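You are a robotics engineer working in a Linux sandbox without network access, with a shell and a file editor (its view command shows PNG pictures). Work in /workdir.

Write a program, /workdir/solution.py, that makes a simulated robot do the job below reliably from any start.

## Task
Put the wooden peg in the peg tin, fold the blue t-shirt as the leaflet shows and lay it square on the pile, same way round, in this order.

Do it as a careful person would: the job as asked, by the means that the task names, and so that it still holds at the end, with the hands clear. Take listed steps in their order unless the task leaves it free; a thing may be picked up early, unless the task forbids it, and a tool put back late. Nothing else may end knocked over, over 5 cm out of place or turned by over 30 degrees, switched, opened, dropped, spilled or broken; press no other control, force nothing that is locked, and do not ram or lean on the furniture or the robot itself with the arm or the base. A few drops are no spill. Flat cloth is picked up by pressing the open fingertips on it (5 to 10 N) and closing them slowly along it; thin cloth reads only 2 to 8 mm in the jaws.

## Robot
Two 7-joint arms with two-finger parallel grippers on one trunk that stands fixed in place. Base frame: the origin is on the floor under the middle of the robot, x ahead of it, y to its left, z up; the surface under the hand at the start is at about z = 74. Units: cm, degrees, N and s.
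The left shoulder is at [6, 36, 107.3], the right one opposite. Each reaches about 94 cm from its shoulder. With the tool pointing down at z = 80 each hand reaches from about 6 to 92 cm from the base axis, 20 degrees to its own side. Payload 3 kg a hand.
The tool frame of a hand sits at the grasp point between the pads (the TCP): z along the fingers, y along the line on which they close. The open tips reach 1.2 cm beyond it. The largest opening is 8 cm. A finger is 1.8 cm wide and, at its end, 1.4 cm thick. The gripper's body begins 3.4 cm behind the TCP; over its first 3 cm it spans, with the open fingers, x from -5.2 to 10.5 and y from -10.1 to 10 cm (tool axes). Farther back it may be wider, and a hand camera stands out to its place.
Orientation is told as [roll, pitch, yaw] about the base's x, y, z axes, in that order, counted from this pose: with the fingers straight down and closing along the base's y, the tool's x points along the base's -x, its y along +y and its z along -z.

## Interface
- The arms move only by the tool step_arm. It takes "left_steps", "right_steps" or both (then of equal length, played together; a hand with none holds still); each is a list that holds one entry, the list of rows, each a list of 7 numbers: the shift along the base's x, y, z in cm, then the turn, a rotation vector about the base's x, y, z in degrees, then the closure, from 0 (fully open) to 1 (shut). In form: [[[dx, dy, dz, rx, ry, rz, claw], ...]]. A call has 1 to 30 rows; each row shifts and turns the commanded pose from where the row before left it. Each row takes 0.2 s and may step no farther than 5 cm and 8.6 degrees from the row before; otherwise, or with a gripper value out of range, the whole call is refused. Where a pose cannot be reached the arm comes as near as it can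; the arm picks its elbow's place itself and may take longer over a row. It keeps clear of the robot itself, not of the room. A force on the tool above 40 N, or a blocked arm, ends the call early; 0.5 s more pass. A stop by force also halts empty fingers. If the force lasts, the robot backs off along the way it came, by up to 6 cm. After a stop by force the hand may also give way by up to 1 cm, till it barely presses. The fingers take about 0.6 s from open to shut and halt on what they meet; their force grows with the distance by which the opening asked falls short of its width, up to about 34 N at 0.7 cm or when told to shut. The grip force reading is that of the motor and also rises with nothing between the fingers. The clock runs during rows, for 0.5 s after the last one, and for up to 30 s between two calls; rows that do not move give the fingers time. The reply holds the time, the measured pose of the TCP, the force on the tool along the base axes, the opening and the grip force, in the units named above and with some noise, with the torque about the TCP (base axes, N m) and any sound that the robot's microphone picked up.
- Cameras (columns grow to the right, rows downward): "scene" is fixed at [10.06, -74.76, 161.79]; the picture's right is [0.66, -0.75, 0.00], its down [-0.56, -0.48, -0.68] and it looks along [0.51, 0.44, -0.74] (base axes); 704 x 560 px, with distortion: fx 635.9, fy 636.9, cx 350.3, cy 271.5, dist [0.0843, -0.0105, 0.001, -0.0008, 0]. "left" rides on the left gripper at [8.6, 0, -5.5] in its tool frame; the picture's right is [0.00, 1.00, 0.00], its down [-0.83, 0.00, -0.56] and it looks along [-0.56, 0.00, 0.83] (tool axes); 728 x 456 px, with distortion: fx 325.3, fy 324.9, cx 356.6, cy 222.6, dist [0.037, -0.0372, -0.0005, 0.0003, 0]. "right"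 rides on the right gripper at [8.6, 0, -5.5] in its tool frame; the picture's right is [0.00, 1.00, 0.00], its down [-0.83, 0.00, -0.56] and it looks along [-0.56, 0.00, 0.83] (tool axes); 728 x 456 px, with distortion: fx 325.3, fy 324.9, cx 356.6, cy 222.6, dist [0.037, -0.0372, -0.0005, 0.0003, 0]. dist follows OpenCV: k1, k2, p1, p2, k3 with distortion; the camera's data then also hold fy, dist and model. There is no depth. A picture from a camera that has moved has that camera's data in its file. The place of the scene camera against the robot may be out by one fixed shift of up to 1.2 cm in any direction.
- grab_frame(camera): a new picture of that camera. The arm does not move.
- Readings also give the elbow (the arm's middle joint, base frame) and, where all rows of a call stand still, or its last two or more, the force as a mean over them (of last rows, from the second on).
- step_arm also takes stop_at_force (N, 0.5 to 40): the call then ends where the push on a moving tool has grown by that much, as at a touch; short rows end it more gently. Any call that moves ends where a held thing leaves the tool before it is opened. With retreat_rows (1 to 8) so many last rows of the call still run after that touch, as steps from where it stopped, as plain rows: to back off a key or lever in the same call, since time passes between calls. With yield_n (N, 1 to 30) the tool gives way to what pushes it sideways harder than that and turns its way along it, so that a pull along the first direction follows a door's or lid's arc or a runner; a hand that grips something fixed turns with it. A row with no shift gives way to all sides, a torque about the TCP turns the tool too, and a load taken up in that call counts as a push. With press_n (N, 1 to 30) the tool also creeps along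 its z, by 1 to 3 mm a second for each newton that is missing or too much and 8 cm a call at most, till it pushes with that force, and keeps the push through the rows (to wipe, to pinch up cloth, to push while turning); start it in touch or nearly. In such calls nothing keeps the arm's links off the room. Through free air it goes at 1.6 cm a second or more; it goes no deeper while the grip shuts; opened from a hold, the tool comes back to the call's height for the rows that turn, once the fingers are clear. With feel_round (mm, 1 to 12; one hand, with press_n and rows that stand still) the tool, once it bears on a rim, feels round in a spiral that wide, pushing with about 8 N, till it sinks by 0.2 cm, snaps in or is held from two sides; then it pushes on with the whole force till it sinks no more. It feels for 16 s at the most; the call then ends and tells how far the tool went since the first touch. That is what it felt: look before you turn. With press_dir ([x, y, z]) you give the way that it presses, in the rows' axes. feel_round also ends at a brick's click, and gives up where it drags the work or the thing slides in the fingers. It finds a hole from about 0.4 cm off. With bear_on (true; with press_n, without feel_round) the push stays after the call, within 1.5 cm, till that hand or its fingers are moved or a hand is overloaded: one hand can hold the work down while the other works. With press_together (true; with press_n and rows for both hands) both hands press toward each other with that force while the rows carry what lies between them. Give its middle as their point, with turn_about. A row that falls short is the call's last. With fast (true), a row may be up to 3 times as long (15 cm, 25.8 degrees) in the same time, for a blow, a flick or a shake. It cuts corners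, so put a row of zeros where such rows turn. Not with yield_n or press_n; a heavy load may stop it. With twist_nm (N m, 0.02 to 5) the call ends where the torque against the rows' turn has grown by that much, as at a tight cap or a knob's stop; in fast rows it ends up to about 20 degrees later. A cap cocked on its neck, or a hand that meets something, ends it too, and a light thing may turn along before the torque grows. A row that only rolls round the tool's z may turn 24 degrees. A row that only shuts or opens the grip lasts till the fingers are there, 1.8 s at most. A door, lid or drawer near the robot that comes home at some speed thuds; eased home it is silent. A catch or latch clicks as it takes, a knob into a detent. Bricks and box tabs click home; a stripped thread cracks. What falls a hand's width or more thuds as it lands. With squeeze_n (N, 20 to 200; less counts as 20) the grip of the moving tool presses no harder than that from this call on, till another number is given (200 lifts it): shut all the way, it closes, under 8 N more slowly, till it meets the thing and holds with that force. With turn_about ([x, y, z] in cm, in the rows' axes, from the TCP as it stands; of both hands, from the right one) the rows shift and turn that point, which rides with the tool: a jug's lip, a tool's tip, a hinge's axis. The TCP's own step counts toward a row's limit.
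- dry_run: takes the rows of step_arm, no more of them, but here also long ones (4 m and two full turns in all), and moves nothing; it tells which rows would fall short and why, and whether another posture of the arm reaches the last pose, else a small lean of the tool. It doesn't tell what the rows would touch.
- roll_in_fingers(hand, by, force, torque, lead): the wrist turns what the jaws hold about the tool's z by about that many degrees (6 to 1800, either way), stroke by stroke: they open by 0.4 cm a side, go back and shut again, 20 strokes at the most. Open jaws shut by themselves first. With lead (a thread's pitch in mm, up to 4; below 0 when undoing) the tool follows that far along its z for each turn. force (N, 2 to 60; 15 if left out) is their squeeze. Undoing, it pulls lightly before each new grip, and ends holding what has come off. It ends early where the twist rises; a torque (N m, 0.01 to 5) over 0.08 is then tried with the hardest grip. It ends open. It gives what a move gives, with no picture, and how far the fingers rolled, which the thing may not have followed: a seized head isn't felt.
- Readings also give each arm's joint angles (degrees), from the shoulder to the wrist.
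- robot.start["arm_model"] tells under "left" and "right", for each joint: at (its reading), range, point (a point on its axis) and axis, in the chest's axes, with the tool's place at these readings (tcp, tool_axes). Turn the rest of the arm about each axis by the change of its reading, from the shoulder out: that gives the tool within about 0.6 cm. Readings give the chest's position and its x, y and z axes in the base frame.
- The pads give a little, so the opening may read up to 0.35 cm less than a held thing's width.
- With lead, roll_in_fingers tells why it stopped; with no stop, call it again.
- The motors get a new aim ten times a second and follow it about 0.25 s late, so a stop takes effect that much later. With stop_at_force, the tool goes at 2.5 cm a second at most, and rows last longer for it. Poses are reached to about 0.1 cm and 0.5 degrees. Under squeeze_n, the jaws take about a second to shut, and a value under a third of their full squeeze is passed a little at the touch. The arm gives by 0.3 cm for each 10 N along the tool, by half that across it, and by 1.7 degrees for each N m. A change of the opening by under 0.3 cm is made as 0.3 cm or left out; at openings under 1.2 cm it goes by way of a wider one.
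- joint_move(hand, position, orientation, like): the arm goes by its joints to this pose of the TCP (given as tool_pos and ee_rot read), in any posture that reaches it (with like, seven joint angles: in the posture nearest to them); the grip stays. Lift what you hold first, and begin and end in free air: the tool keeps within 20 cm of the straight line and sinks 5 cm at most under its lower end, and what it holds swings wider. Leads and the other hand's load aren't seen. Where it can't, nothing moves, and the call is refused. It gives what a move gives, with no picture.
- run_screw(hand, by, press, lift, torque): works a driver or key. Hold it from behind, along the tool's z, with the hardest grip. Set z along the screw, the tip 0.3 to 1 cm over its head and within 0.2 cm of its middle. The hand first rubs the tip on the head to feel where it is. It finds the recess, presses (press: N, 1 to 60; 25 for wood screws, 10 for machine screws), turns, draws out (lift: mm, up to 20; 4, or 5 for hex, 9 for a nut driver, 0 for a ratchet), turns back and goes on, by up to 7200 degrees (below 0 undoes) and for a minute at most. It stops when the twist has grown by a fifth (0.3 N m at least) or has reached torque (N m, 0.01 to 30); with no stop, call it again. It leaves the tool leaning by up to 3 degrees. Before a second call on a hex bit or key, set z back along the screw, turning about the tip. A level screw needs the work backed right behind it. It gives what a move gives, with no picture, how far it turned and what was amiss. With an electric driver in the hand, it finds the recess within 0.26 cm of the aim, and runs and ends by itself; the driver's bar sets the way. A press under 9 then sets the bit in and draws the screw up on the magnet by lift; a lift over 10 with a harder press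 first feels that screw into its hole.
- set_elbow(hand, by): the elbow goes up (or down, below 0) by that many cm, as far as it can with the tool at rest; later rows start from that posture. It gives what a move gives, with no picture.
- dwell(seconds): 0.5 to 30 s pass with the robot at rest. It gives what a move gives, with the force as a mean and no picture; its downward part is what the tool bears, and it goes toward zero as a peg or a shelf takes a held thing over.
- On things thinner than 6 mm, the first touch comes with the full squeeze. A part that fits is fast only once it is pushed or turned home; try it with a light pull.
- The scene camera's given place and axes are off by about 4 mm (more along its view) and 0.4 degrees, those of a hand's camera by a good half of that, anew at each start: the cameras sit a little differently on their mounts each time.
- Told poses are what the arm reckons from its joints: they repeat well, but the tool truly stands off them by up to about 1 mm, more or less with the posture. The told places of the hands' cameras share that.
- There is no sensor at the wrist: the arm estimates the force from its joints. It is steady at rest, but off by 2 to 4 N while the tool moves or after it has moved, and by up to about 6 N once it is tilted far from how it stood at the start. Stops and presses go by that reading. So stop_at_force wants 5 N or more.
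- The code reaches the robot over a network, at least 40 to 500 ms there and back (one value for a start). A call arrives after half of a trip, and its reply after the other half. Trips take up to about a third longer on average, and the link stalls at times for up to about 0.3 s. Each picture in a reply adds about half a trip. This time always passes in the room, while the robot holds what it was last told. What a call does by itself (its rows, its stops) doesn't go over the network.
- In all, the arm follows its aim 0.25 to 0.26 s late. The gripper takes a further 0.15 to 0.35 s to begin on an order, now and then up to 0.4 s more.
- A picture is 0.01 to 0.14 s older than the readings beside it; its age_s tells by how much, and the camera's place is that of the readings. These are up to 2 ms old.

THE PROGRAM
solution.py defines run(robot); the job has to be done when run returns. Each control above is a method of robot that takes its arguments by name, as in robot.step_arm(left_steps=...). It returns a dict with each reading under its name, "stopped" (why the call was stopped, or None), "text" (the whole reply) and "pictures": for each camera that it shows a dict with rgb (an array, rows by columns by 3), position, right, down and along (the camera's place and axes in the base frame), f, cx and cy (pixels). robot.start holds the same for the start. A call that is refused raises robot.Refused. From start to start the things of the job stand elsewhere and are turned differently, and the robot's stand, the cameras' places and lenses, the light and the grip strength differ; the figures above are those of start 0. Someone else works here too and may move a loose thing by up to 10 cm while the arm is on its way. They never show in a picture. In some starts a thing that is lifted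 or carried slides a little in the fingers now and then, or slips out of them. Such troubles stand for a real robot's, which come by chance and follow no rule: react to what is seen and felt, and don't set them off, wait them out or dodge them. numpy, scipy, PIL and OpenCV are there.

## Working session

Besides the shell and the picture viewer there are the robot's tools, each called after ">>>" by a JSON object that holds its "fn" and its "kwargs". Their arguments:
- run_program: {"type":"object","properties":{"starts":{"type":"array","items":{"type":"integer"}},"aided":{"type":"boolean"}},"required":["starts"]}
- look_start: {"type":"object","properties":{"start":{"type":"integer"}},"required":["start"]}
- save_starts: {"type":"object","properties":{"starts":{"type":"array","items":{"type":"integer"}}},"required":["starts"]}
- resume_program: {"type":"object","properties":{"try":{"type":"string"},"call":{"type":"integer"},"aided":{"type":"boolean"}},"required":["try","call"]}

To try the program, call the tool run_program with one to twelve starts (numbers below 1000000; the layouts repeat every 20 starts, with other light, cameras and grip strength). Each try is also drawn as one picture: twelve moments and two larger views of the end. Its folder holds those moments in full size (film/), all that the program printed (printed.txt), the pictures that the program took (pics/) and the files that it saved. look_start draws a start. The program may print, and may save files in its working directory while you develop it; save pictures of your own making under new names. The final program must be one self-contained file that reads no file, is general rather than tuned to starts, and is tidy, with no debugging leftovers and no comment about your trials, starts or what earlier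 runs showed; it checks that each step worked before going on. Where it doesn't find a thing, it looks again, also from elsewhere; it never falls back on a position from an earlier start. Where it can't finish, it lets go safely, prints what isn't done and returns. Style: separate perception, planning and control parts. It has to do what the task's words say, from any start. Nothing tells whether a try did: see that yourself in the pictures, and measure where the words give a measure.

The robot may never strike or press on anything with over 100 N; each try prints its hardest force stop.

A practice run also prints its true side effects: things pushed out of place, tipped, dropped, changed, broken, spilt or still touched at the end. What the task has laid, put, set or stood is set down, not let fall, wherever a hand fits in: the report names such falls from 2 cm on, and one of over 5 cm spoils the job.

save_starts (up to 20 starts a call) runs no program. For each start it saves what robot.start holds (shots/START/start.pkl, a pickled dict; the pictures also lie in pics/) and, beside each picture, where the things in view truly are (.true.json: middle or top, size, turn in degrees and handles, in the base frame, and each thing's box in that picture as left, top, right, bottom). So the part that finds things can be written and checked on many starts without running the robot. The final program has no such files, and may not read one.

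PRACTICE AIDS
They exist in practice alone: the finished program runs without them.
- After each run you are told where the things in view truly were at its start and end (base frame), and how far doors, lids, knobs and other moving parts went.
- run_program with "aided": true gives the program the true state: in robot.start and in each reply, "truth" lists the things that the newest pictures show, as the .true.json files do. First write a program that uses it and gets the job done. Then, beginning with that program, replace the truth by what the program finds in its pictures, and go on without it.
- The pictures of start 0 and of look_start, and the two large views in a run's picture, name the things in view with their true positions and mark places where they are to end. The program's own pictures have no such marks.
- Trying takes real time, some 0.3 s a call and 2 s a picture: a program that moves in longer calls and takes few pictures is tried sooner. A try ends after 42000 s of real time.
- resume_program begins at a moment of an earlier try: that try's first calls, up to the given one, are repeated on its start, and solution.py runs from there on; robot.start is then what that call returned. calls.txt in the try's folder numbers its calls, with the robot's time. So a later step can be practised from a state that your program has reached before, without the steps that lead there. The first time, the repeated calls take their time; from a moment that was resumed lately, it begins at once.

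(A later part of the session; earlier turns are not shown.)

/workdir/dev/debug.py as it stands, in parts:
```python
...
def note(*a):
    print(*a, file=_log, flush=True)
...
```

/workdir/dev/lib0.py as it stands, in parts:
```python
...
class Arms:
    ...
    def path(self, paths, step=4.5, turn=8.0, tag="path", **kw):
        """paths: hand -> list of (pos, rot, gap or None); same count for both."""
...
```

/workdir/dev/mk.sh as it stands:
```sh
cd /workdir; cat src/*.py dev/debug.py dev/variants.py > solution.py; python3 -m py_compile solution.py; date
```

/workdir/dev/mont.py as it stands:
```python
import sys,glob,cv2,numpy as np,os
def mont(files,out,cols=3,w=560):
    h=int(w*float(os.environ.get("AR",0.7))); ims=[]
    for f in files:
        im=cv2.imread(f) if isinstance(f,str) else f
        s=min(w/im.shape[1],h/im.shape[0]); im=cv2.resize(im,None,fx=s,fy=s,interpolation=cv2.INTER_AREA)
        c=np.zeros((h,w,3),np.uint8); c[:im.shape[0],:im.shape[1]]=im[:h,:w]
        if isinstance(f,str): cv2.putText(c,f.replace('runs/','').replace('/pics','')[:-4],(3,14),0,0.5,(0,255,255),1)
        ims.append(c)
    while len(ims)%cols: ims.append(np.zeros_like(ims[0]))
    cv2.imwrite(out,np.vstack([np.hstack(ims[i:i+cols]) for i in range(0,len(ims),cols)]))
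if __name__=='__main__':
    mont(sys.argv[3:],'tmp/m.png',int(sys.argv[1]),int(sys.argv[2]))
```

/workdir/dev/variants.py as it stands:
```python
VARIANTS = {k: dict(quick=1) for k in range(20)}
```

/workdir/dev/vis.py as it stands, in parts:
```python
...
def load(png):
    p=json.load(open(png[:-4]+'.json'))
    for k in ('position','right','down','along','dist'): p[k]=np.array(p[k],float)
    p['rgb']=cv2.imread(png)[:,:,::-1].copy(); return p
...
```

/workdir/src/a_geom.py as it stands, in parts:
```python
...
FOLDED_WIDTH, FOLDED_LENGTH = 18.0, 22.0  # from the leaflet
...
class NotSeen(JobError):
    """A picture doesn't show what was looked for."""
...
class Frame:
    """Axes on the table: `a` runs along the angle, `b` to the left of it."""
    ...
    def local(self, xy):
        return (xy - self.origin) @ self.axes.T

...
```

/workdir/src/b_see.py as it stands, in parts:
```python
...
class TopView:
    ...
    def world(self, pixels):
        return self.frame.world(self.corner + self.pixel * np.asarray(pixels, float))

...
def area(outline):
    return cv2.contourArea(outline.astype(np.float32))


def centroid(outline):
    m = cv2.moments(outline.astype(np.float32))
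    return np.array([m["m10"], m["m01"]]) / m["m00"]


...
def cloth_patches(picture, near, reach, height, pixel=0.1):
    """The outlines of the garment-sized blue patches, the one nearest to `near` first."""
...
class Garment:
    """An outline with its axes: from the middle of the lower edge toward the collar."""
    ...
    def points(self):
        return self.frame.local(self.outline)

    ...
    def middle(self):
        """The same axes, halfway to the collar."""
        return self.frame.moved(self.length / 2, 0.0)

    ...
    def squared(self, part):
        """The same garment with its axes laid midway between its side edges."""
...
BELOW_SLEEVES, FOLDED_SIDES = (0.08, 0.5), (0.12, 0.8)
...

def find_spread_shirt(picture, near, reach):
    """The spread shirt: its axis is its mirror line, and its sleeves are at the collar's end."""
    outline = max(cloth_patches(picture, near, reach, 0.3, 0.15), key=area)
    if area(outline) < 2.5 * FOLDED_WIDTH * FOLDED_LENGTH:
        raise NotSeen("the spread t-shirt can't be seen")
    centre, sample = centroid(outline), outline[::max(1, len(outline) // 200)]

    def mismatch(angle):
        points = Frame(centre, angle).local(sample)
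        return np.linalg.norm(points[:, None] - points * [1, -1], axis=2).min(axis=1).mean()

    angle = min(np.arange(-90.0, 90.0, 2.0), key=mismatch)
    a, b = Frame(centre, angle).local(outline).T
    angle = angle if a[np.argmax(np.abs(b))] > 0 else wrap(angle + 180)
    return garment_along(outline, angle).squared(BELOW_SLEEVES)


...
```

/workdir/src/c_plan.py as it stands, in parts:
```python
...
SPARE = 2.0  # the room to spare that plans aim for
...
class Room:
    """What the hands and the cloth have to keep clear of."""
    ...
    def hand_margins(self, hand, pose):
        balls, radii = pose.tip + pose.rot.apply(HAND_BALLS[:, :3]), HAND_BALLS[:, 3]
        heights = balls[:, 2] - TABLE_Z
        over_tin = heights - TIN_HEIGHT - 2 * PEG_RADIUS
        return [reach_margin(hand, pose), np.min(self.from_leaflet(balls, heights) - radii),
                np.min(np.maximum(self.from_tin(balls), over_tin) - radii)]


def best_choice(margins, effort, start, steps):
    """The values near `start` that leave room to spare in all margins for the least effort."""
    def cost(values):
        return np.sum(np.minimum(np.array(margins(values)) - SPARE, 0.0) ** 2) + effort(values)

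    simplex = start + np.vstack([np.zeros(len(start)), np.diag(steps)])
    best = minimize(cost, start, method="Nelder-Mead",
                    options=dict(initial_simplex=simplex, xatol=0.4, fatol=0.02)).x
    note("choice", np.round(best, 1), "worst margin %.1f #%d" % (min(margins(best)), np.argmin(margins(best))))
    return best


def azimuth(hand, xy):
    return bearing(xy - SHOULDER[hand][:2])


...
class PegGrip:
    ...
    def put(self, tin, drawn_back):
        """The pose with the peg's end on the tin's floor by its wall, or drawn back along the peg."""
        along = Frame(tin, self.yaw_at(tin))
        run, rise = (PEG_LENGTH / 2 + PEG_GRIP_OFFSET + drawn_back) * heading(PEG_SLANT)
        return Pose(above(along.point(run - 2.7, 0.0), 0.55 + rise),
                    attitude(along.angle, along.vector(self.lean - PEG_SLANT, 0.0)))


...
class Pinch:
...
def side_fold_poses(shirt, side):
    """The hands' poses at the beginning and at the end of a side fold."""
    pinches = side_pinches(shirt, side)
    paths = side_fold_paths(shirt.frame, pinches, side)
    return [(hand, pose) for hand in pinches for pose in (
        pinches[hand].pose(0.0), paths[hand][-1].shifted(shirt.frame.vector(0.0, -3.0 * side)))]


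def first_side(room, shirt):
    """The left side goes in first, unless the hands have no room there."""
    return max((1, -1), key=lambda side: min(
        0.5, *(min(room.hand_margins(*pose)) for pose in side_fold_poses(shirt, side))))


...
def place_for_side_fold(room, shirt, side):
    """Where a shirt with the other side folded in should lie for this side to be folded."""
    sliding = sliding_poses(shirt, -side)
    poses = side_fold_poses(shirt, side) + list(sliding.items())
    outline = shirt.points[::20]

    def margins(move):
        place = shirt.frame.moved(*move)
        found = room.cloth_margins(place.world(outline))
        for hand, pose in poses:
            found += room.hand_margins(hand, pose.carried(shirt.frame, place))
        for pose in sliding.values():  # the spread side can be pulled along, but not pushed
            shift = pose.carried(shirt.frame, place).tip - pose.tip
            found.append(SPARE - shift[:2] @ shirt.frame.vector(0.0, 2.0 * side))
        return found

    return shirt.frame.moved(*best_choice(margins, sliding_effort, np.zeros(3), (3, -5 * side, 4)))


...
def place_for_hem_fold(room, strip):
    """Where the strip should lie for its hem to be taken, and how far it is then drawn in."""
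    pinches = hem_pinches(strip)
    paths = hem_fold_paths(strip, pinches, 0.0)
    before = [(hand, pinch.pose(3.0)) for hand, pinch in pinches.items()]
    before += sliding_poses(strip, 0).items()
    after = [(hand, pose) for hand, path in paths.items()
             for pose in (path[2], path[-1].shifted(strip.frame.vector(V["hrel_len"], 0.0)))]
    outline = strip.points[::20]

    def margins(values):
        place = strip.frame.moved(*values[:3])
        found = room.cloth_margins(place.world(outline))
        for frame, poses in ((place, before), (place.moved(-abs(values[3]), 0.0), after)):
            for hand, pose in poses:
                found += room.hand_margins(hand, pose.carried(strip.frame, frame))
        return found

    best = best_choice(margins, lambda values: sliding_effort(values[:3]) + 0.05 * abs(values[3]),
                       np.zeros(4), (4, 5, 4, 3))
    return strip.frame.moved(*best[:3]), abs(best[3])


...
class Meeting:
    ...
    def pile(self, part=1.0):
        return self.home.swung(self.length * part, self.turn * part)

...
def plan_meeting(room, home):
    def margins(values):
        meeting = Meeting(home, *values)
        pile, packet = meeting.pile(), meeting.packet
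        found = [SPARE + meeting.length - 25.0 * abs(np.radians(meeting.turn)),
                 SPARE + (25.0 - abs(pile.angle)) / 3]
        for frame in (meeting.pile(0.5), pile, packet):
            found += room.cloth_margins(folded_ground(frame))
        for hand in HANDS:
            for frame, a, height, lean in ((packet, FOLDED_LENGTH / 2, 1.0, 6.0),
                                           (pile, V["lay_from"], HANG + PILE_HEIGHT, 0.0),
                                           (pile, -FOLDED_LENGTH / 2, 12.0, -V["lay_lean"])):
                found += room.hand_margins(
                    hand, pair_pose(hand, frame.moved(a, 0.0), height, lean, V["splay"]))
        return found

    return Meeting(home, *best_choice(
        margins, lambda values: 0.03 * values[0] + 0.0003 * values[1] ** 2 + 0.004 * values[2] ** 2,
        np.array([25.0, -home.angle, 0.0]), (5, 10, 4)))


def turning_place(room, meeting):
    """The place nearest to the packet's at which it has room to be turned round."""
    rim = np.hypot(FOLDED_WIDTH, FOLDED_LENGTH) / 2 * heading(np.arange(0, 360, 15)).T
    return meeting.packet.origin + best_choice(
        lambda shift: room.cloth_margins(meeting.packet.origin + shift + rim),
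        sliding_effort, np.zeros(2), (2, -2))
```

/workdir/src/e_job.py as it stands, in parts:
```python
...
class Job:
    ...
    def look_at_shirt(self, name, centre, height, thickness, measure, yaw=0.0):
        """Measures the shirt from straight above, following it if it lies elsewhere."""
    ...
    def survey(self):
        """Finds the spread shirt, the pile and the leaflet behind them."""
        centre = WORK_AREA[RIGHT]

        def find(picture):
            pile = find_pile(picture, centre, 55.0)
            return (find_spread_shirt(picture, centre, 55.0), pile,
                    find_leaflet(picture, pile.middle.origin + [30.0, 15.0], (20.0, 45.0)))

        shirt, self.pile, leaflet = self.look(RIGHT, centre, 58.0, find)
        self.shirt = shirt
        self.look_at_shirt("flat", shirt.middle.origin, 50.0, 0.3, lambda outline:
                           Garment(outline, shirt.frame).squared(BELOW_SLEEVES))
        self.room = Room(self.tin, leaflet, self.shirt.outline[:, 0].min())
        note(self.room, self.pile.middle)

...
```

```bash
cd /workdir && sed -i 's/run - 2.7, 0.0/run - 2.5, 0.0/' src/c_plan.py && sh dev/mk.sh && cat > dev/t_plan.py <<'E'
import sys,glob,pickle,time,numpy as np,os,cv2
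sys.path.insert(0,'/workdir'); sys.path.insert(0,'/workdir/dev'); os.chdir('/workdir/tmp'); import solution as S
os.chdir('/workdir')
from mont import mont
log=[]; S.note=lambda *a: log.append(' '.join(map(str,a[1:])).replace('worst margin ',''))
def folded(g,side):
    p=g.points.copy(); m=side*p[:,1]>9.2; p[m,1]=side*9.2
    return S.Garment(g.frame.world(p),g.frame)
def moved(g,f): return S.Garment(f.world(g.points),f)
ims=[]
for k in range(20):
    f=sorted(glob.glob(f'runs/01[12]_start{k}/state.pkl'))[-1]
    o,org,ang,tin,leaf,front,ho,ha=pickle.load(open(f,'rb')); log.clear(); t0=time.time()
    room=S.Room(tin,leaf,front); g=S.Garment(o,S.Frame(org,ang)); home=S.Frame(ho,ha)
    im=np.full((340,480,3),255,np.uint8)
    px=lambda p: np.stack([(35-np.asarray(p)[...,1])*4,(102-np.asarray(p)[...,0])*4],-1).astype(np.int32)
    def poly(p,c,t=1): cv2.polylines(im,[px(p)],True,c,t)
    rect=lambda f: f.world([(-11,-9),(11,-9),(13,0),(11,9),(-11,9)])
    poly(o,(200,200,200)); cv2.circle(im,tuple(map(int,px(tin))),17,(0,0,200),2); poly([leaf,leaf+[0,-42],leaf+[20,-42],leaf+[20,0]],(0,0,0),2); poly([(front,40),(front,-90)],(0,0,0))
    side=S.first_side(room,g); m1=min(min(room.hand_margins(*p)) for p in S.side_fold_poses(g,side))
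    g=folded(g,side); g=moved(g,S.place_for_side_fold(room,g,-side)); poly(g.outline,(255,200,100))
    g=folded(g,-side); pl,draw=S.place_for_hem_fold(room,g); g=moved(g,pl); poly(g.outline,(255,0,0))
    pk=g.frame.moved(0.75*g.length-draw,0); poly(rect(pk),(255,0,0),2)
    mt=S.plan_meeting(room,home); tp=S.turning_place(room,mt)
    poly(rect(home),(0,150,0)); poly(rect(mt.pile()),(0,150,0),2); poly(rect(mt.packet),(200,0,200),2); cv2.circle(im,tuple(map(int,px(tp))),57,(200,0,200),1)
    cv2.putText(im,str(k),(5,20),0,0.7,(0,0,0),2); ims.append(im)
    print(k,side,'%.1f'%m1,' | '.join(log),'%.1fs'%(time.time()-t0))
mont(ims,'tmp/m.png',5,400)
E
python3 dev/t_plan.py
```

```text
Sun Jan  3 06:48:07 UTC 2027
0 1 0.8 [0. 0. 0.] 2.0 #22 | [ 2.3  6.8  3.7 -0. ] 2.0 #24 | [31.4 -2.8 -3.9] 0.8 #26 | [ 1.8 -3.1] 2.0 #0 0.1s
1 1 7.3 [0. 0. 0.] 2.0 #21 | [11.5 10.7  0.4 -2.9] 2.0 #6 | [20.   1.8  0.9] 2.0 #10 | [ 0.2 -0.1] 2.1 #2 0.1s
2 1 7.3 [ 0.2  5.3 -0.1] 2.1 #3 | [ 8.7 12.8  1.1 -2.7] 1.9 #6 | [30.7 34.5 -0.1] 2.0 #14 | [0. 0.] 7.7 #2 0.1s
3 1 4.2 [0. 0. 0.] 2.0 #21 | [ 8.1 14.5  1.9  0. ] 1.9 #18 | [18.1  4.6  2.6] 2.0 #10 | [ 0.5 -0.1] 2.1 #2 0.1s
4 1 1.9 [0. 0. 0.] 2.0 #21 | [10.2  7.1  4.3 -1.1] 1.9 #6 | [14.5 35.1  4.7] 0.8 #26 | [ 0.5 -0.1] 2.1 #2 0.1s
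5 1 1.2 [-0.1  4.2  0.2] 2.0 #2 | [1.1 7.8 4.  0.5] 1.9 #2 | [22.3 14.9  7.5] 0.3 #7 | [0.9 0.4] 2.1 #2 0.1s
6 -1 5.2 [-0.3 -2.6 -0.3] 2.0 #11 | [ 9.5  5.9  2.7 -1.2] 2.0 #6 | [19.5  5.2  7.2] 1.9 #14 | [ 0.3 -0.1] 2.1 #2 0.1s
7 1 12.0 [ 0.   5.1 -0.3] 2.0 #3 | [11.  10.5  2.1 -0. ] 2.0 #6 | [20.9 17.4  0. ] 2.0 #14 | [0. 0.] 2.3 #2 0.1s
8 1 7.3 [ 0.   5.3 -0.4] 2.0 #3 | [ 5.1 11.4  4.  -0.2] 1.9 #6 | [19.4 -2.4  8.4] 0.8 #7 | [ 0.5 -0.1] 2.0 #2 0.1s
9 1 5.3 [ 0.3 13.4 -2.8] 2.0 #3 | [ 6.2  5.2  6.3 -3. ] 1.9 #18 | [33.4 46.3 -0.3] 2.0 #14 | [0. 0.] 2.4 #2 0.1s
10 1 11.0 [-0.   8.3 -1.2] 2.0 #3 | [ 3.2  7.3  7.1 -0.5] 1.9 #6 | [37.  43.7 -0.1] 2.0 #14 | [0. 0.] 6.9 #2 0.1s
11 1 0.7 [-0.   2.4 -0.1] 2.0 #3 | [ 8.5 10.2  3.9 -2.6] 2.0 #18 | [26.7 22.4 -0. ] 2.0 #14 | [0. 0.] 4.4 #2 0.1s
12 -1 2.0 [-1.7 -9.2 -3.4] 1.9 #2 | [10.  12.7 12.   2.5] 2.0 #6 | [18.4 10.5  1.2] 2.0 #14 | [0.2 0.2] 2.0 #2 0.1s
13 1 9.7 [-0.1  8.4 -2.1] 2.0 #3 | [ 1.   6.5  5.5 -3.6] 1.9 #18 | [ 30.8 -14.1   5.8] 1.7 #7 | [1.  0.3] 2.0 #2 0.1s
14 -1 -12.7 [ 16.  -16.3  -5.1] -1.6 #20 | [  5.6  21.1 -31.7  12.2] -1.6 #14 | [22.  -1.4  2.8] 2.0 #14 | [1.  0.3] 2.0 #2 0.1s
15 1 11.3 [0. 0. 0.] 2.0 #21 | [ 7.7  9.9  4.6 -0.2] 2.0 #24 | [25.3 22.6 -0.2] 2.0 #14 | [0. 0.] 5.5 #2 0.1s
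16 1 -14.7 [29.1 14.5 -6. ] -1.3 #14 | [-11.2 -12.3  20.3   2.8] -0.9 #14 | [40.5 19.5  6.9] -1.7 #8 | [0. 0.] 5.0 #0 0.2s
17 1 6.5 [0. 0. 0.] 2.0 #21 | [8.1 5.3 1.4 0. ] 2.0 #6 | [10.3  6.3  8.2] 2.0 #17 | [0.4 0.1] 2.4 #2 0.1s
18 -1 5.9 [ 0.4 -2.1 -1.3] 2.0 #11 | [ 6.3 12.3 -0.3 -1.5] 1.9 #6 | [35.8 -8.  -2.9] 0.2 #26 | [ 0.9 -3.4] 2.0 #0 0.1s
19 1 12.6 [ 0.2  4.4 -0.4] 2.0 #3 | [10.1  9.7  4.9 -0.9] 2.0 #6 | [20.9  5.2  7.3] 2.0 #14 | [ 0.2 -0.1] 2.1 #2 0.1s
```

View /workdir/tmp/m.png

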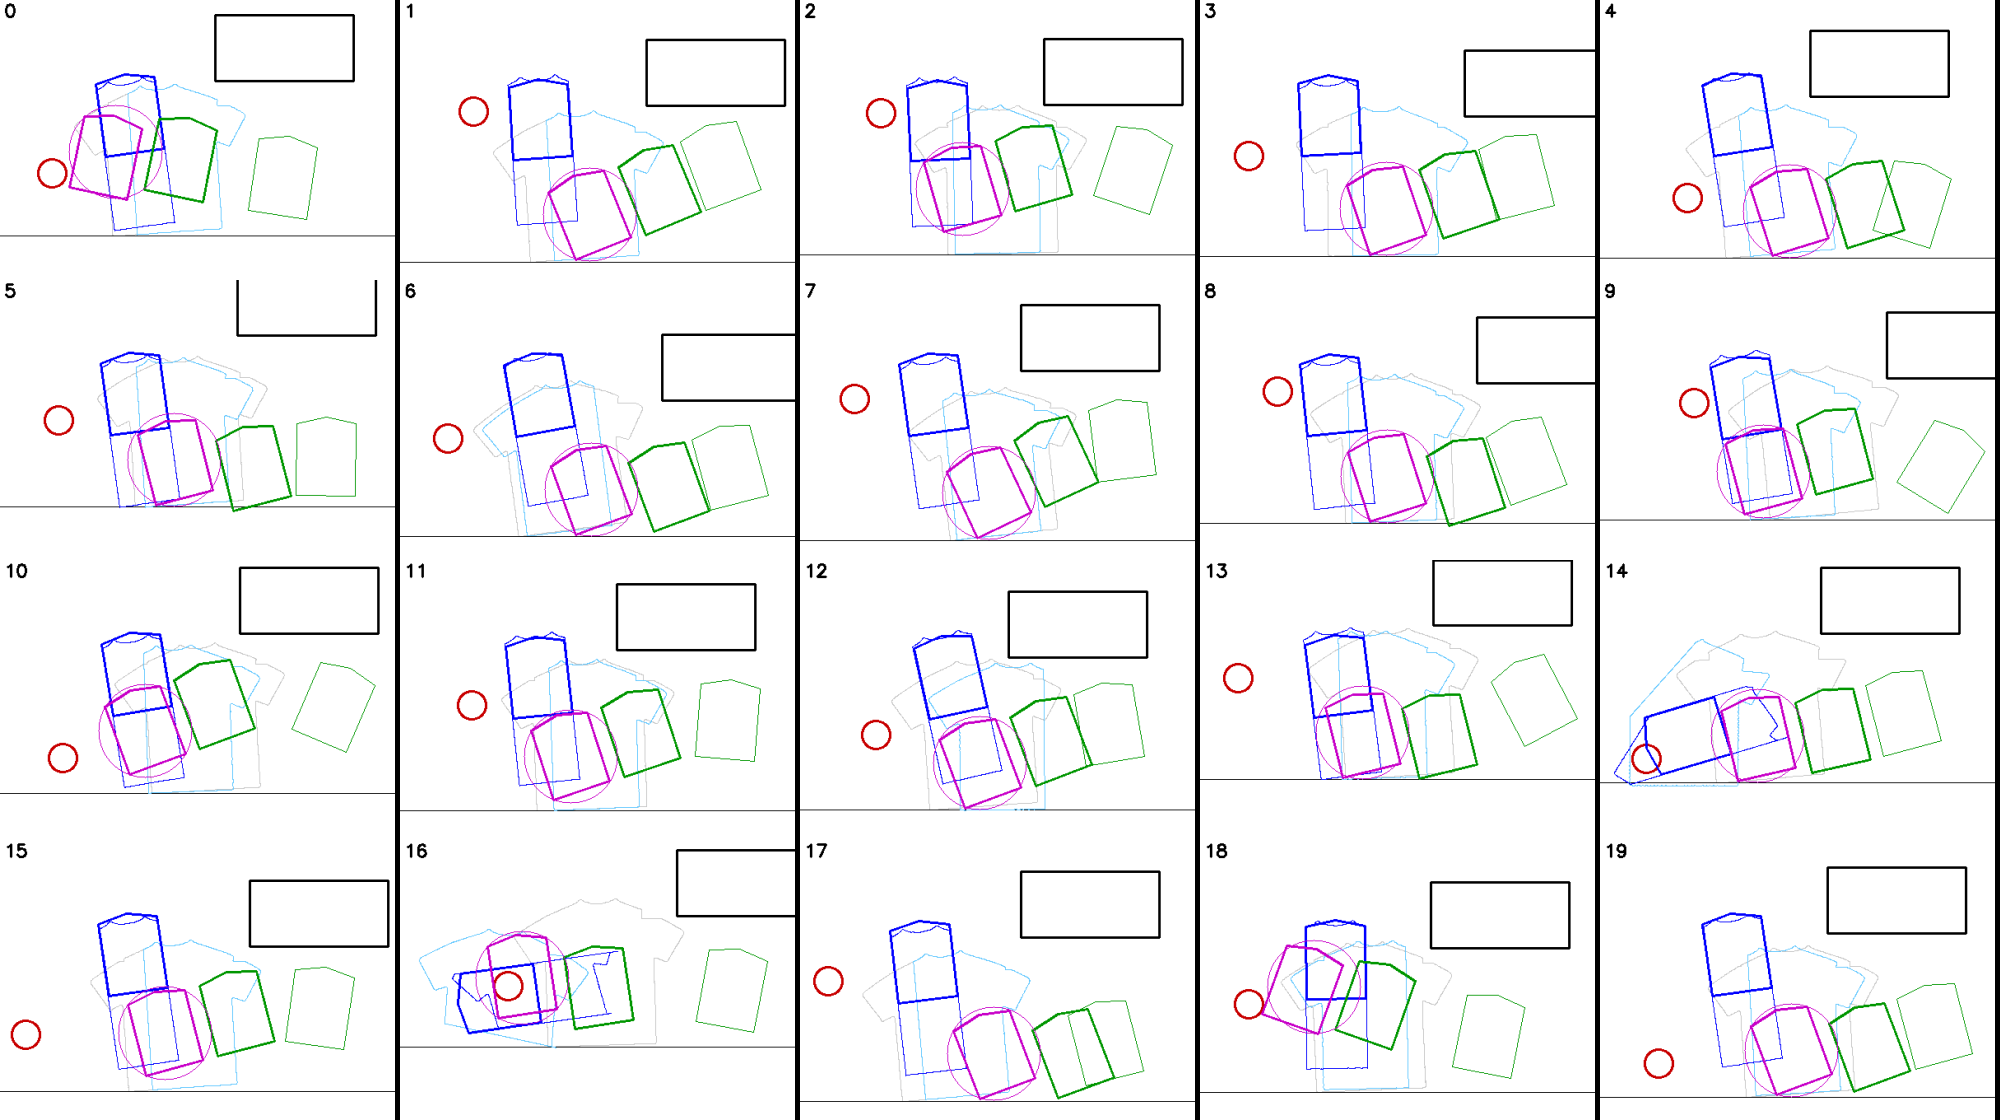

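```bash
cd /workdir && python3 - <<'E'
s=open('src/b_see.py').read()
old=s[s.index('def find_spread_shirt'):s.index('    centre, sample = centroid(outline)')]
new='''def find_spread_shirt(picture, near, reach):
    """Roughly where the spread shirt lies."""
    outline = max(cloth_patches(picture, near, reach, 0.3, 0.15), key=area)
    if area(outline) < 2.5 * FOLDED_WIDTH * FOLDED_LENGTH:
        raise NotSeen("the spread t-shirt can't be seen")
    return centroid(outline)


def spread_garment(outline):
    """A spread shirt's axis is its mirror line, and its sleeves are at the collar's end."""
'''
s=s.replace(old,new)
s=s.replace('''    a, b = Frame(centre, angle).local(outline).T
    angle = angle if''','''    note("mismatch", mismatch(angle))
    if mismatch(angle) > 1.0:
        raise NotSeen("the spread t-shirt can't be seen whole")
    a, b = Frame(centre, angle).local(outline).T
    angle = angle if''')
open('src/b_see.py','w').write(s)
s=open('src/e_job.py').read()
s=s.replace('''        self.shirt = shirt
        self.look_at_shirt("flat", shirt.middle.origin, 50.0, 0.3, lambda outline:
                           Garment(outline, shirt.frame).squared(BELOW_SLEEVES))
''','''        self.look_at_shirt("flat", shirt, 50.0, 0.3, spread_garment)
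''')
open('src/e_job.py','w').write(s)
s=open('src/c_plan.py').read()
old=s[s.index('def best_choice'):s.index('def azimuth')]
new='''def best_choice(margins, effort, starts, steps):
    """The values that leave room to spare in all margins for the least effort."""
    def cost(values):
        return np.sum(np.minimum(np.array(margins(values)) - SPARE, 0.0) ** 2) + effort(values)

    simplex = np.vstack([np.zeros(len(steps)), np.diag(steps)])
    best = min((minimize(cost, start, method="Nelder-Mead",
                         options=dict(initial_simplex=start + simplex, xatol=0.4, fatol=0.02)).x
                for start in starts), key=cost)
    note("choice", np.round(best, 1), "worst margin %.1f #%d" % (min(margins(best)), np.argmin(margins(best))))
    return best


'''
s=s.replace(old,new).replace('np.zeros(3), (3, -5','[np.zeros(3)], (3, -5').replace('np.zeros(4), (4, 5','[np.zeros(4)], (4, 5').replace('np.zeros(2), (2, -2)','[np.zeros(2)], (2, -2)')
s=s.replace('np.array([25.0, -home.angle, 0.0]), (5, 10, 4)','[np.array([20.0, angle - home.angle, 0.0]) for angle in (0.0, 15.0, 30.0)], (5, 10, 4)')
open('src/c_plan.py','w').write(s)
s=open('dev/t_plan.py').read().replace("g=S.Garment(o,S.Frame(org,ang))","g=S.spread_garment(o)")
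open('dev/t_plan.py','w').write(s)
E
sh dev/mk.sh; python3 dev/t_plan.py | sed -E 's/([0-9]\.[0-9][0-9])[0-9]+/\1/g'; python3 dev/mont.py 4 480 runs/011_start16/o01* runs/012_start14/o01* $(ls runs/011_start16/pics/*right.png | sed -n '2,3p'); cp tmp/m.png tmp/m2.png
```

```text
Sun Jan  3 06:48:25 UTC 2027
0 1 0.8 0.18 | [0. 0. 0.] 2.0 #21 | [ 2.3  6.8  3.7 -0. ] 2.0 #24 | [11.6 24.6  3.1] 2.0 #26 | [0.6 0.1] 2.0 #2 0.3s
1 1 7.3 0.39 | [0. 0. 0.] 2.0 #21 | [11.8  8.2  5.8 -0.9] 1.9 #6 | [19.4  3.6  1.8] 2.0 #14 | [0. 0.] 2.1 #2 0.3s
2 1 7.3 0.37 | [ 0.2  5.3 -0.1] 2.1 #3 | [ 8.7 12.8  1.1 -2.7] 1.9 #6 | [30.8 34.3  0. ] 2.0 #14 | [0. 0.] 7.9 #2 0.3s
3 1 4.2 0.33 | [0. 0. 0.] 2.0 #22 | [ 8.1 14.5  1.9  0. ] 1.9 #18 | [18.2  4.2  2.5] 2.0 #14 | [0.3 0. ] 2.0 #2 0.3s
4 1 1.9 0.43 | [0. 0. 0.] 2.0 #21 | [10.2  7.1  4.3 -1.1] 1.9 #6 | [14.5 35.   4.9] 0.8 #26 | [0.2 0.2] 2.1 #2 0.3s
5 1 1.2 0.26 | [-0.1  4.2  0.2] 2.0 #2 | [1.1 7.8 4.  0.5] 1.9 #2 | [22.4 14.9  7.4] 0.3 #7 | [0.9 0.4] 2.0 #2 0.3s
6 -1 5.2 0.24 | [-0.3 -2.6 -0.3] 2.0 #11 | [ 9.5  5.9  2.7 -1.2] 2.0 #6 | [19.5  5.3  7.2] 1.9 #10 | [0.3 0. ] 2.0 #2 0.3s
7 1 12.0 0.26 | [ 0.   5.1 -0.3] 2.0 #3 | [11.  10.5  2.1 -0. ] 2.0 #6 | [21.  17.3  0. ] 2.0 #14 | [0. 0.] 2.3 #2 0.3s
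8 1 7.3 0.32 | [ 0.   5.3 -0.4] 2.0 #3 | [ 5.1 11.4  4.  -0.2] 1.9 #6 | [19.4 -2.5  8.3] 0.8 #7 | [0.6 0.1] 2.1 #2 0.3s
9 1 5.3 0.19 | [ 0.3 13.4 -2.8] 2.0 #3 | [ 6.2  5.2  6.3 -3. ] 1.9 #18 | [33.7 45.9 -0.3] 2.0 #14 | [0. 0.] 2.7 #2 0.3s
10 1 11.0 0.35 | [-0.   8.3 -1.2] 2.0 #3 | [ 3.2  7.3  7.1 -0.5] 1.9 #6 | [36.9 43.7 -0.1] 2.0 #14 | [0. 0.] 6.9 #2 0.3s
11 1 0.7 0.30 | [-0.   2.4 -0.1] 2.0 #3 | [ 8.5 10.2  3.9 -2.6] 2.0 #18 | [25.8 24.2  0. ] 2.0 #14 | [0. 0.] 3.5 #2 0.3s
12 -1 2.0 0.26 | [-1.7 -9.2 -3.4] 1.9 #2 | [10.  12.7 12.   2.5] 2.0 #6 | [18.3 10.7  1.2] 2.0 #10 | [ 0.3 -0.1] 2.1 #2 0.3s
13 1 9.7 0.23 | [-0.1  8.4 -2.1] 2.0 #3 | [ 1.   6.5  5.5 -3.6] 1.9 #18 | [ 30.8 -14.2   6.3] 1.7 #14 | [ 0.5 -0.1] 2.0 #2 0.3s
14 1 5.5 0.57 | [0. 0. 0.] 2.0 #21 | [0.6 4.5 4.5 1.8] 2.0 #2 | [21.9 -1.1  3. ] 2.0 #10 | [1.  0.3] 2.1 #2 0.3s
15 1 11.3 0.24 | [0. 0. 0.] 2.0 #21 | [ 7.7  9.9  4.6 -0.2] 2.0 #24 | [23.7 25.7  0.1] 2.0 #14 | [0. 0.] 4.0 #2 0.3s
16 1 1.2 0.29 | [-0.1 10.5 -1.6] 2.0 #2 | [ 2.  -1.5 12.9  7.9] 1.9 #18 | [27.4 33.  21.3] 0.1 #14 | [ 4.3 -4.7] 2.0 #0 0.3s
17 1 6.5 0.39 | [0. 0. 0.] 2.0 #22 | [8.1 5.3 1.4 0. ] 2.0 #6 | [10.3  6.   7.8] 1.9 #10 | [ 0.4 -0.3] 2.1 #2 0.2s
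18 -1 5.9 0.25 | [ 0.4 -2.1 -1.3] 2.0 #11 | [ 6.3 12.3 -0.3 -1.5] 1.9 #6 | [ 9.8 26.   2.6] -0.4 #26 | [0.9 0.4] 2.1 #2 0.3s
19 1 12.6 0.29 | [ 0.2  4.4 -0.4] 2.0 #3 | [10.1  9.7  4.9 -0.9] 2.0 #6 | [20.9  4.8  7. ] 1.9 #14 | [ 0.3 -0.1] 2.1 #2 0.3s
```

View /workdir/tmp/m2.png

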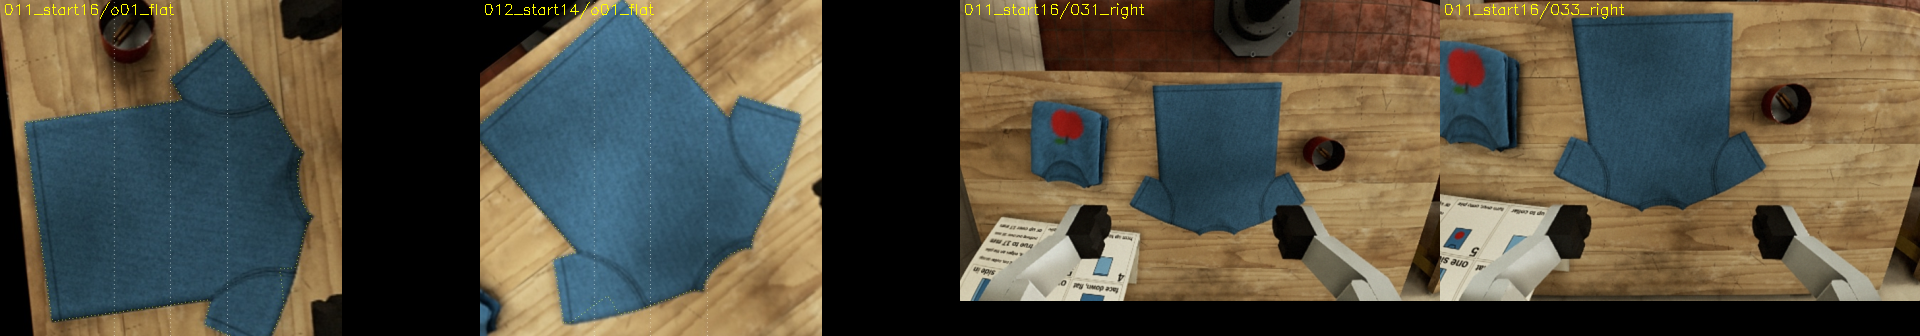

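```bash
cd /workdir && cat > dev/variants.py <<'E'
_A = [dict(), dict(cuff_more=1.2, cuff_in=2.0), dict(rel_gap=1.3, rel_sink=0.7, rel_len=4.5, cuff_more=0.6, cuff_in=2.0, cuff_back=1.0), dict(rel_gap=4.0, rel_sink=0.5, rel_len=2.5, cuff_more=1.2, cuff_back=1.0)]
_B = [dict(), dict(hrel_gap=1.5, hrel_sink=0.7, hrel_len=4.5), dict(hem_bite=2.2, hem_h=2.2, hem_short=2.0)]
_C = [dict(), dict(lay_in=3.3, lay_h=1.5, lay_up=0.4), dict(lay_bow=0.6, lay_lean=20.0), dict(pk_bite=2.6, lay_in=3.5, lay_from=11.0)]
VARIANTS = {k: {**_A[i % 4], **_B[i % 3], **_C[i // 3]} for i, k in enumerate((0, 1, 2, 3, 4, 5, 6, 9, 10, 12, 16, 18))}
E
sh dev/mk.sh
```

```text
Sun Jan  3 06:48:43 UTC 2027
```

>>> {"fn": "run_program", "kwargs": {"starts": [0,1,2,3,4,5,6,9,10,12,16,18], "aided": true}}

```text
start 0: the program ran to its end; ended at 248 s after 124 calls; force stops 0; side effects: none; picture: runs/013_start0/film.png
truly, at the start (base frame, cm): wooden peg middle [58.9, 17.7, 74.8], turned 1.0 degrees; peg tin middle [49.2, 19.0, 76.5], turned 58.0 degrees; blue t-shirt middle [55.1, -14.4, 74.2], its own corners (two of the hem, then the upper outer ends) [[33.2, -32.7, 74.2], [30.8, 0.5, 74.2], [64.8, 11.6, 74.3], [68.4, -38.8, 74.3]], the middle of its top edge [75.3, -13.0, 74.2], 100% lying open; folded blue t-shirt middle [48.3, -51.1, 77.1], turned -99.0 degrees; folded blue t-shirt middle [49.2, -51.4, 75.0], turned -101.0 degrees
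truly, at the end (base frame, cm): wooden peg middle [49.3, 19.0, 77.3], turned -19.0 degrees; peg tin middle [49.2, 19.0, 76.5], turned 58.0 degrees; blue t-shirt middle [46.1, -51.4, 79.7], its own corners (two of the hem, then the upper outer ends) [[56.6, -49.4, 78.3], [53.5, -56.4, 78.6], [51.5, -45.7, 80.6], [46.7, -59.8, 78.9]], the middle of its top edge [57.7, -54.8, 78.3], 25% lying open; folded blue t-shirt middle [47.3, -50.5, 77.1], turned -101.0 degrees; folded blue t-shirt middle [48.0, -51.5, 75.0], turned -102.0 degrees; t-shirt leaflet middle [87.1, -52.2, 87.3], turned -93.0 degrees

start 1: the program ran to its end; ended at 250 s after 114 calls; force stops 0; side effects: sr pile was pushed out of place; picture: runs/013_start1/film.png
truly, at the start (base frame, cm): wooden peg middle [31.2, 8.4, 74.8], turned -30.0 degrees; peg tin middle [68.1, 12.4, 76.5], turned 160.0 degrees; blue t-shirt middle [46.6, -20.0, 74.2], its own corners (two of the hem, then the upper outer ends) [[24.5, -38.0, 74.2], [22.5, -4.8, 74.2], [56.5, 5.9, 74.3], [59.6, -44.4, 74.3]], the middle of its top edge [66.9, -18.7, 74.2], 100% lying open; folded blue t-shirt middle [51.8, -62.7, 77.1], turned -69.0 degrees; folded blue t-shirt middle [52.6, -61.8, 75.0], turned -72.0 degrees; t-shirt leaflet middle [79.9, -60.7, 87.3], turned -88.0 degrees
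truly, at the end (base frame, cm): wooden peg middle [68.2, 12.4, 77.3], turned -24.0 degrees; peg tin middle [68.2, 12.4, 76.5], turned 160.0 degrees; blue t-shirt middle [41.6, -46.0, 79.6], its own corners (two of the hem, then the upper outer ends) [[50.1, -39.3, 78.7], [52.1, -45.4, 78.4], [40.9, -39.5, 80.7], [46.9, -54.1, 79.5]], the middle of its top edge [52.5, -41.6, 78.3], 24% lying open; folded blue t-shirt middle [43.8, -44.4, 77.1], turned -65.0 degrees; folded blue t-shirt middle [44.7, -44.7, 75.0], turned -65.0 degrees; t-shirt leaflet middle [79.9, -60.7, 87.3], turned -88.0 degrees
EXC JobError("the left hand didn't get where it was sent")

start 2: the program ran to its end; ended at 246 s after 132 calls; force stops 0; side effects: none; picture: runs/013_start2/film.png
truly, at the start (base frame, cm): wooden peg middle [37.3, 8.0, 74.8], turned 110.0 degrees; peg tin middle [67.5, 10.2, 76.5], turned 12.0 degrees; blue t-shirt middle [48.5, -26.3, 74.2], its own corners (two of the hem, then the upper outer ends) [[25.7, -43.4, 74.2], [25.0, -10.1, 74.2], [59.5, -0.8, 74.3], [60.5, -51.3, 74.3]], the middle of its top edge [68.8, -25.9, 74.2], 100% lying open; t-shirt leaflet middle [80.7, -59.9, 87.3], turned -87.0 degrees; folded blue t-shirt middle [50.5, -66.4, 77.1], turned -109.0 degrees
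truly, at the end (base frame, cm): wooden peg middle [67.8, 10.8, 77.3], turned -24.0 degrees; peg tin middle [67.7, 10.8, 76.5], turned 11.0 degrees; blue t-shirt middle [48.3, -66.8, 79.7], its own corners (two of the hem, then the upper outer ends) [[57.5, -65.2, 78.5], [53.2, -73.2, 78.4], [49.2, -64.8, 80.7], [44.7, -75.2, 77.0]], the middle of its top edge [58.5, -75.3, 77.5], 24% lying open; folded blue t-shirt middle [49.6, -65.8, 77.1], turned -111.0 degrees; folded blue t-shirt middle [50.2, -66.2, 75.0], turned -112.0 degrees; t-shirt leaflet middle [80.7, -59.9, 87.3], turned -87.0 degrees

start 3: the program ran to its end; ended at 206 s after 114 calls; force stops 0; side effects: sr pile was pushed out of place; picture: runs/013_start3/film.png
truly, at the start (base frame, cm): wooden peg middle [43.9, 12.0, 74.8], turned 90.0 degrees; peg tin middle [54.6, 20.2, 76.5], turned -119.0 degrees; blue t-shirt middle [48.0, -20.4, 74.2], its own corners (two of the hem, then the upper outer ends) [[25.0, -37.3, 74.2], [24.7, -4.0, 74.2], [59.2, 5.0, 74.3], [59.8, -45.5, 74.3]], the middle of its top edge [68.3, -20.2, 74.2], 100% lying open
truly, at the end (base frame, cm): wooden peg middle [54.6, 20.3, 77.3], turned -14.0 degrees; peg tin middle [54.6, 20.3, 76.5], turned -119.0 degrees; blue t-shirt middle [42.1, -45.1, 79.7], its own corners (two of the hem, then the upper outer ends) [[50.7, -37.3, 78.6], [51.1, -47.6, 79.0], [43.3, -40.0, 79.8], [45.4, -53.1, 78.8]], the middle of its top edge [53.8, -42.5, 78.3], 25% lying open; folded blue t-shirt middle [42.8, -43.4, 77.1], turned -71.0 degrees; folded blue t-shirt middle [43.8, -43.4, 75.0], turned -71.0 degrees; t-shirt leaflet middle [77.1, -66.0, 87.3], turned -87.0 degrees
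EXC JobError("the left hand didn't get where it was sent")

start 4: the program ran to its end; ended at 197 s after 114 calls; force stops 1, the hardest at 40 N; side effects: sr pile was pushed out of place; sr tee is still touched; picture: runs/013_start4/film.png
truly, at the start (base frame, cm): wooden peg middle [31.1, 19.8, 74.8], turned 63.0 degrees; peg tin middle [41.5, 8.0, 76.5], turned 134.0 degrees; blue t-shirt middle [48.1, -18.1, 74.2], its own corners (two of the hem, then the upper outer ends) [[26.4, -36.6, 74.2], [23.7, -3.4, 74.2], [57.5, 7.9, 74.3], [61.6, -42.4, 74.3]], the middle of its top edge [68.3, -16.5, 74.2], 100% lying open; t-shirt leaflet middle [81.6, -50.6, 87.3], turned -92.0 degrees; folded blue t-shirt middle [40.0, -60.0, 77.1], turned -107.0 degrees; folded blue t-shirt middle [40.9, -59.8, 75.0], turned -110.0 degrees
truly, at the end (base frame, cm): peg tin middle [41.5, 8.0, 76.5], turned 134.0 degrees; blue t-shirt middle [37.3, -46.9, 79.4], its own corners (two of the hem, then the upper outer ends) [[45.8, -40.7, 78.6], [48.0, -46.5, 78.6], [37.5, -39.6, 79.7], [42.6, -53.5, 79.4]], the middle of its top edge [48.6, -43.3, 78.3], 25% lying open; folded blue t-shirt middle [39.5, -45.3, 77.1], turned -71.0 degrees; folded blue t-shirt middle [40.5, -45.2, 75.0], turned -72.0 degrees
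EXC JobError("the left hand didn't get where it was sent")

start 5: the program ran to its end; ended at 223 s after 123 calls; force stops 0; side effects: sr pile was pushed out of place; picture: runs/013_start5/film.png
truly, at the start (base frame, cm): wooden peg middle [41.2, 13.2, 74.8], turned -68.0 degrees; peg tin middle [59.4, 16.8, 76.5], turned 139.0 degrees; blue t-shirt middle [57.3, -21.4, 74.2], its own corners (two of the hem, then the upper outer ends) [[35.2, -39.4, 74.2], [33.2, -6.2, 74.2], [67.2, 4.5, 74.3], [70.4, -45.8, 74.3]], the middle of its top edge [77.5, -20.1, 74.2], 100% lying open
truly, at the end (base frame, cm): wooden peg middle [59.1, 16.4, 77.6], turned 160.0 degrees; peg tin middle [59.5, 17.2, 76.5], turned 138.0 degrees; blue t-shirt middle [41.6, -42.6, 79.8], its own corners (two of the hem, then the upper outer ends) [[50.6, -37.5, 78.5], [52.1, -42.9, 78.6], [42.7, -36.7, 80.2], [46.4, -49.9, 78.4]], the middle of its top edge [52.7, -38.8, 78.3], 23% lying open; folded blue t-shirt middle [44.6, -41.6, 77.1], turned -74.0 degrees; folded blue t-shirt middle [45.6, -41.3, 75.0], turned -74.0 degrees
EXC JobError("the left hand didn't get where it was sent")

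start 6: the program ran to its end; ended at 222 s after 128 calls; force stops 0; side effects: sr pile was pushed out of place; sr tee is still touched; picture: runs/013_start6/film.png
truly, at the start (base frame, cm): wooden peg middle [36.1, 10.7, 74.8], turned -107.0 degrees; peg tin middle [53.6, 19.1, 76.5], turned -21.0 degrees; blue t-shirt middle [49.2, -14.4, 74.2], its own corners (two of the hem, then the upper outer ends) [[28.5, -34.0, 74.2], [24.1, -1.0, 74.2], [57.2, 12.1, 74.3], [63.9, -37.9, 74.3]], the middle of its top edge [69.3, -11.7, 74.2], 100% lying open
truly, at the end (base frame, cm): wooden peg middle [53.8, 19.1, 77.4], turned 161.0 degrees; peg tin middle [53.7, 19.3, 76.5], turned -22.0 degrees; blue t-shirt middle [37.5, -47.4, 84.3], its own corners (two of the hem, then the upper outer ends) [[42.2, -46.1, 78.5], [44.1, -47.9, 78.4], [33.8, -38.4, 83.6], [38.5, -50.0, 82.7]], the middle of its top edge [44.5, -44.1, 78.7], 12% lying open; folded blue t-shirt middle [38.8, -46.9, 77.1], turned -68.0 degrees; folded blue t-shirt middle [39.7, -47.0, 75.0], turned -68.0 degrees; t-shirt leaflet middle [77.6, -64.9, 87.3], turned -81.0 degrees
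EXC JobError("the left hand didn't get where it was sent")

start 9: the program ran to its end; ended at 251 s after 132 calls; force stops 0; side effects: none; picture: runs/013_start9/film.png
truly, at the start (base frame, cm): wooden peg middle [36.3, -3.6, 74.8], turned -163.0 degrees; peg tin middle [64.4, 6.1, 76.5], turned 36.0 degrees; blue t-shirt middle [54.1, -30.9, 74.2], its own corners (two of the hem, then the upper outer ends) [[32.8, -49.9, 74.2], [29.4, -16.7, 74.2], [62.9, -4.6, 74.3], [68.1, -54.8, 74.3]], the middle of its top edge [74.3, -28.8, 74.2], 100% lying open; folded blue t-shirt middle [45.5, -68.8, 77.1], turned -121.0 degrees; folded blue t-shirt middle [46.4, -68.5, 75.0], turned -124.0 degrees
truly, at the end (base frame, cm): wooden peg middle [64.5, 5.9, 77.4], turned 154.0 degrees; peg tin middle [64.4, 6.2, 76.5], turned 36.0 degrees; blue t-shirt middle [40.9, -66.1, 79.8], its own corners (two of the hem, then the upper outer ends) [[49.6, -68.7, 78.4], [46.9, -73.7, 78.5], [45.7, -63.9, 79.7], [35.9, -73.5, 78.0]], the middle of its top edge [50.2, -74.6, 78.3], 24% lying open; folded blue t-shirt middle [44.8, -68.0, 77.1], turned -123.0 degrees; folded blue t-shirt middle [45.2, -68.2, 75.0], turned -125.0 degrees; t-shirt leaflet middle [82.6, -74.2, 87.3], turned -93.0 degrees

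start 10: the program ran to its end; ended at 293 s after 132 calls; force stops 0; side effects: none; picture: runs/013_start10/film.png
truly, at the start (base frame, cm): wooden peg middle [63.0, 6.4, 74.8], turned -130.0 degrees; peg tin middle [41.6, 15.1, 76.5], turned 33.0 degrees; blue t-shirt middle [55.3, -26.3, 74.2], its own corners (two of the hem, then the upper outer ends) [[33.2, -44.3, 74.2], [31.2, -11.1, 74.2], [65.3, -0.5, 74.3], [68.3, -50.8, 74.3]], the middle of its top edge [75.6, -25.1, 74.2], 100% lying open
truly, at the end (base frame, cm): wooden peg middle [41.5, 15.5, 77.5], turned 151.0 degrees; peg tin middle [41.9, 16.1, 76.5], turned 32.0 degrees; blue t-shirt middle [53.1, -65.5, 79.7], its own corners (two of the hem, then the upper outer ends) [[62.5, -66.3, 78.3], [59.0, -73.4, 79.0], [59.6, -61.2, 80.2], [50.8, -73.6, 79.8]], the middle of its top edge [64.2, -71.6, 78.3], 25% lying open; folded blue t-shirt middle [56.5, -65.7, 77.1], turned -115.0 degrees; folded blue t-shirt middle [57.0, -65.9, 75.0], turned -116.0 degrees; t-shirt leaflet middle [88.6, -59.2, 87.3], turned -94.0 degrees

start 12: the program ran to its end; ended at 236 s after 127 calls; force stops 0; side effects: sr pile was pushed out of place; picture: runs/013_start12/film.png
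truly, at the start (base frame, cm): wooden peg middle [50.8, 20.5, 74.8], turned -100.0 degrees; peg tin middle [48.4, 11.3, 76.5], turned -138.0 degrees; blue t-shirt middle [50.1, -19.4, 74.2], its own corners (two of the hem, then the upper outer ends) [[28.2, -37.7, 74.2], [25.8, -4.5, 74.2], [59.8, 6.6, 74.3], [63.4, -43.8, 74.3]], the middle of its top edge [70.3, -18.0, 74.2], 100% lying open; t-shirt leaflet middle [82.6, -49.5, 87.3], turned -86.0 degrees; folded blue t-shirt middle [51.7, -59.1, 77.1], turned -80.0 degrees; folded blue t-shirt middle [52.8, -57.9, 75.0], turned -82.0 degrees
truly, at the end (base frame, cm): peg tin middle [48.6, 11.5, 76.5], turned -138.0 degrees; blue t-shirt middle [46.6, -42.4, 79.6], its own corners (two of the hem, then the upper outer ends) [[52.9, -35.2, 78.3], [56.1, -44.8, 78.3], [47.3, -35.6, 79.6], [51.4, -47.0, 80.5]], the middle of its top edge [57.3, -38.4, 78.3], 25% lying open; folded blue t-shirt middle [46.6, -41.6, 77.1], turned -69.0 degrees; folded blue t-shirt middle [47.5, -41.6, 75.0], turned -69.0 degrees; t-shirt leaflet middle [82.6, -49.5, 87.3], turned -86.0 degrees
EXC JobError("the left hand didn't get where it was sent")

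start 16: the program ran to its end; ended at 255 s after 140 calls; force stops 0; side effects: none; picture: runs/013_start16/film.png
truly, at the start (base frame, cm): wooden peg middle [45.5, 19.9, 74.8], turned 160.0 degrees; peg tin middle [57.4, 2.2, 76.5], turned 166.0 degrees; blue t-shirt middle [62.9, -25.6, 74.2], its own corners (two of the hem, then the upper outer ends) [[40.3, -43.0, 74.2], [39.2, -9.7, 74.2], [73.6, 0.1, 74.3], [75.2, -50.4, 74.3]], the middle of its top edge [83.2, -24.9, 74.2], 100% lying open; folded blue t-shirt middle [56.4, -65.6, 77.1], turned -100.0 degrees; folded blue t-shirt middle [57.4, -65.8, 75.0], turned -103.0 degrees
truly, at the end (base frame, cm): wooden peg middle [57.1, 2.2, 77.4], turned 142.0 degrees; peg tin middle [57.4, 2.2, 76.5], turned 166.0 degrees; blue t-shirt middle [53.9, -65.1, 79.8], its own corners (two of the hem, then the upper outer ends) [[61.2, -62.8, 78.3], [61.0, -70.2, 78.6], [57.3, -64.2, 79.7], [55.7, -72.9, 80.9]], the middle of its top edge [65.7, -68.1, 78.3], 24% lying open; folded blue t-shirt middle [55.3, -65.4, 77.1], turned -103.0 degrees; folded blue t-shirt middle [56.0, -66.2, 75.0], turned -104.0 degrees; t-shirt leaflet middle [91.1, -70.4, 87.3], turned -97.0 degrees

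start 18: the program ran to its end; ended at 214 s after 122 calls; force stops 0; side effects: sr pile was pushed out of place; picture: runs/013_start18/film.png
truly, at the start (base frame, cm): wooden peg middle [30.7, 26.1, 74.8], turned 29.0 degrees; peg tin middle [52.2, 19.8, 76.5], turned 130.0 degrees; blue t-shirt middle [49.4, -16.1, 74.2], its own corners (two of the hem, then the upper outer ends) [[27.0, -33.7, 74.2], [25.6, -0.4, 74.2], [59.8, 9.6, 74.3], [62.0, -40.8, 74.3]], the middle of its top edge [69.7, -15.2, 74.2], 100% lying open; t-shirt leaflet middle [78.7, -56.1, 87.3], turned -90.0 degrees; folded blue t-shirt middle [42.4, -52.8, 77.1], turned -101.0 degrees; folded blue t-shirt middle [43.4, -53.0, 75.0], turned -104.0 degrees
truly, at the end (base frame, cm): wooden peg middle [52.3, 20.0, 77.3], turned -18.0 degrees; peg tin middle [52.3, 20.0, 76.5], turned 130.0 degrees; blue t-shirt middle [40.0, -43.6, 79.9], its own corners (two of the hem, then the upper outer ends) [[44.9, -38.8, 78.3], [49.7, -45.3, 78.5], [39.5, -35.9, 79.5], [45.6, -49.0, 80.8]], the middle of its top edge [50.7, -39.8, 78.3], 23% lying open; folded blue t-shirt middle [41.8, -43.1, 77.1], turned -75.0 degrees; folded blue t-shirt middle [42.9, -42.7, 75.0], turned -76.0 degrees
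EXC JobError("the right hand didn't get where it was sent")
```

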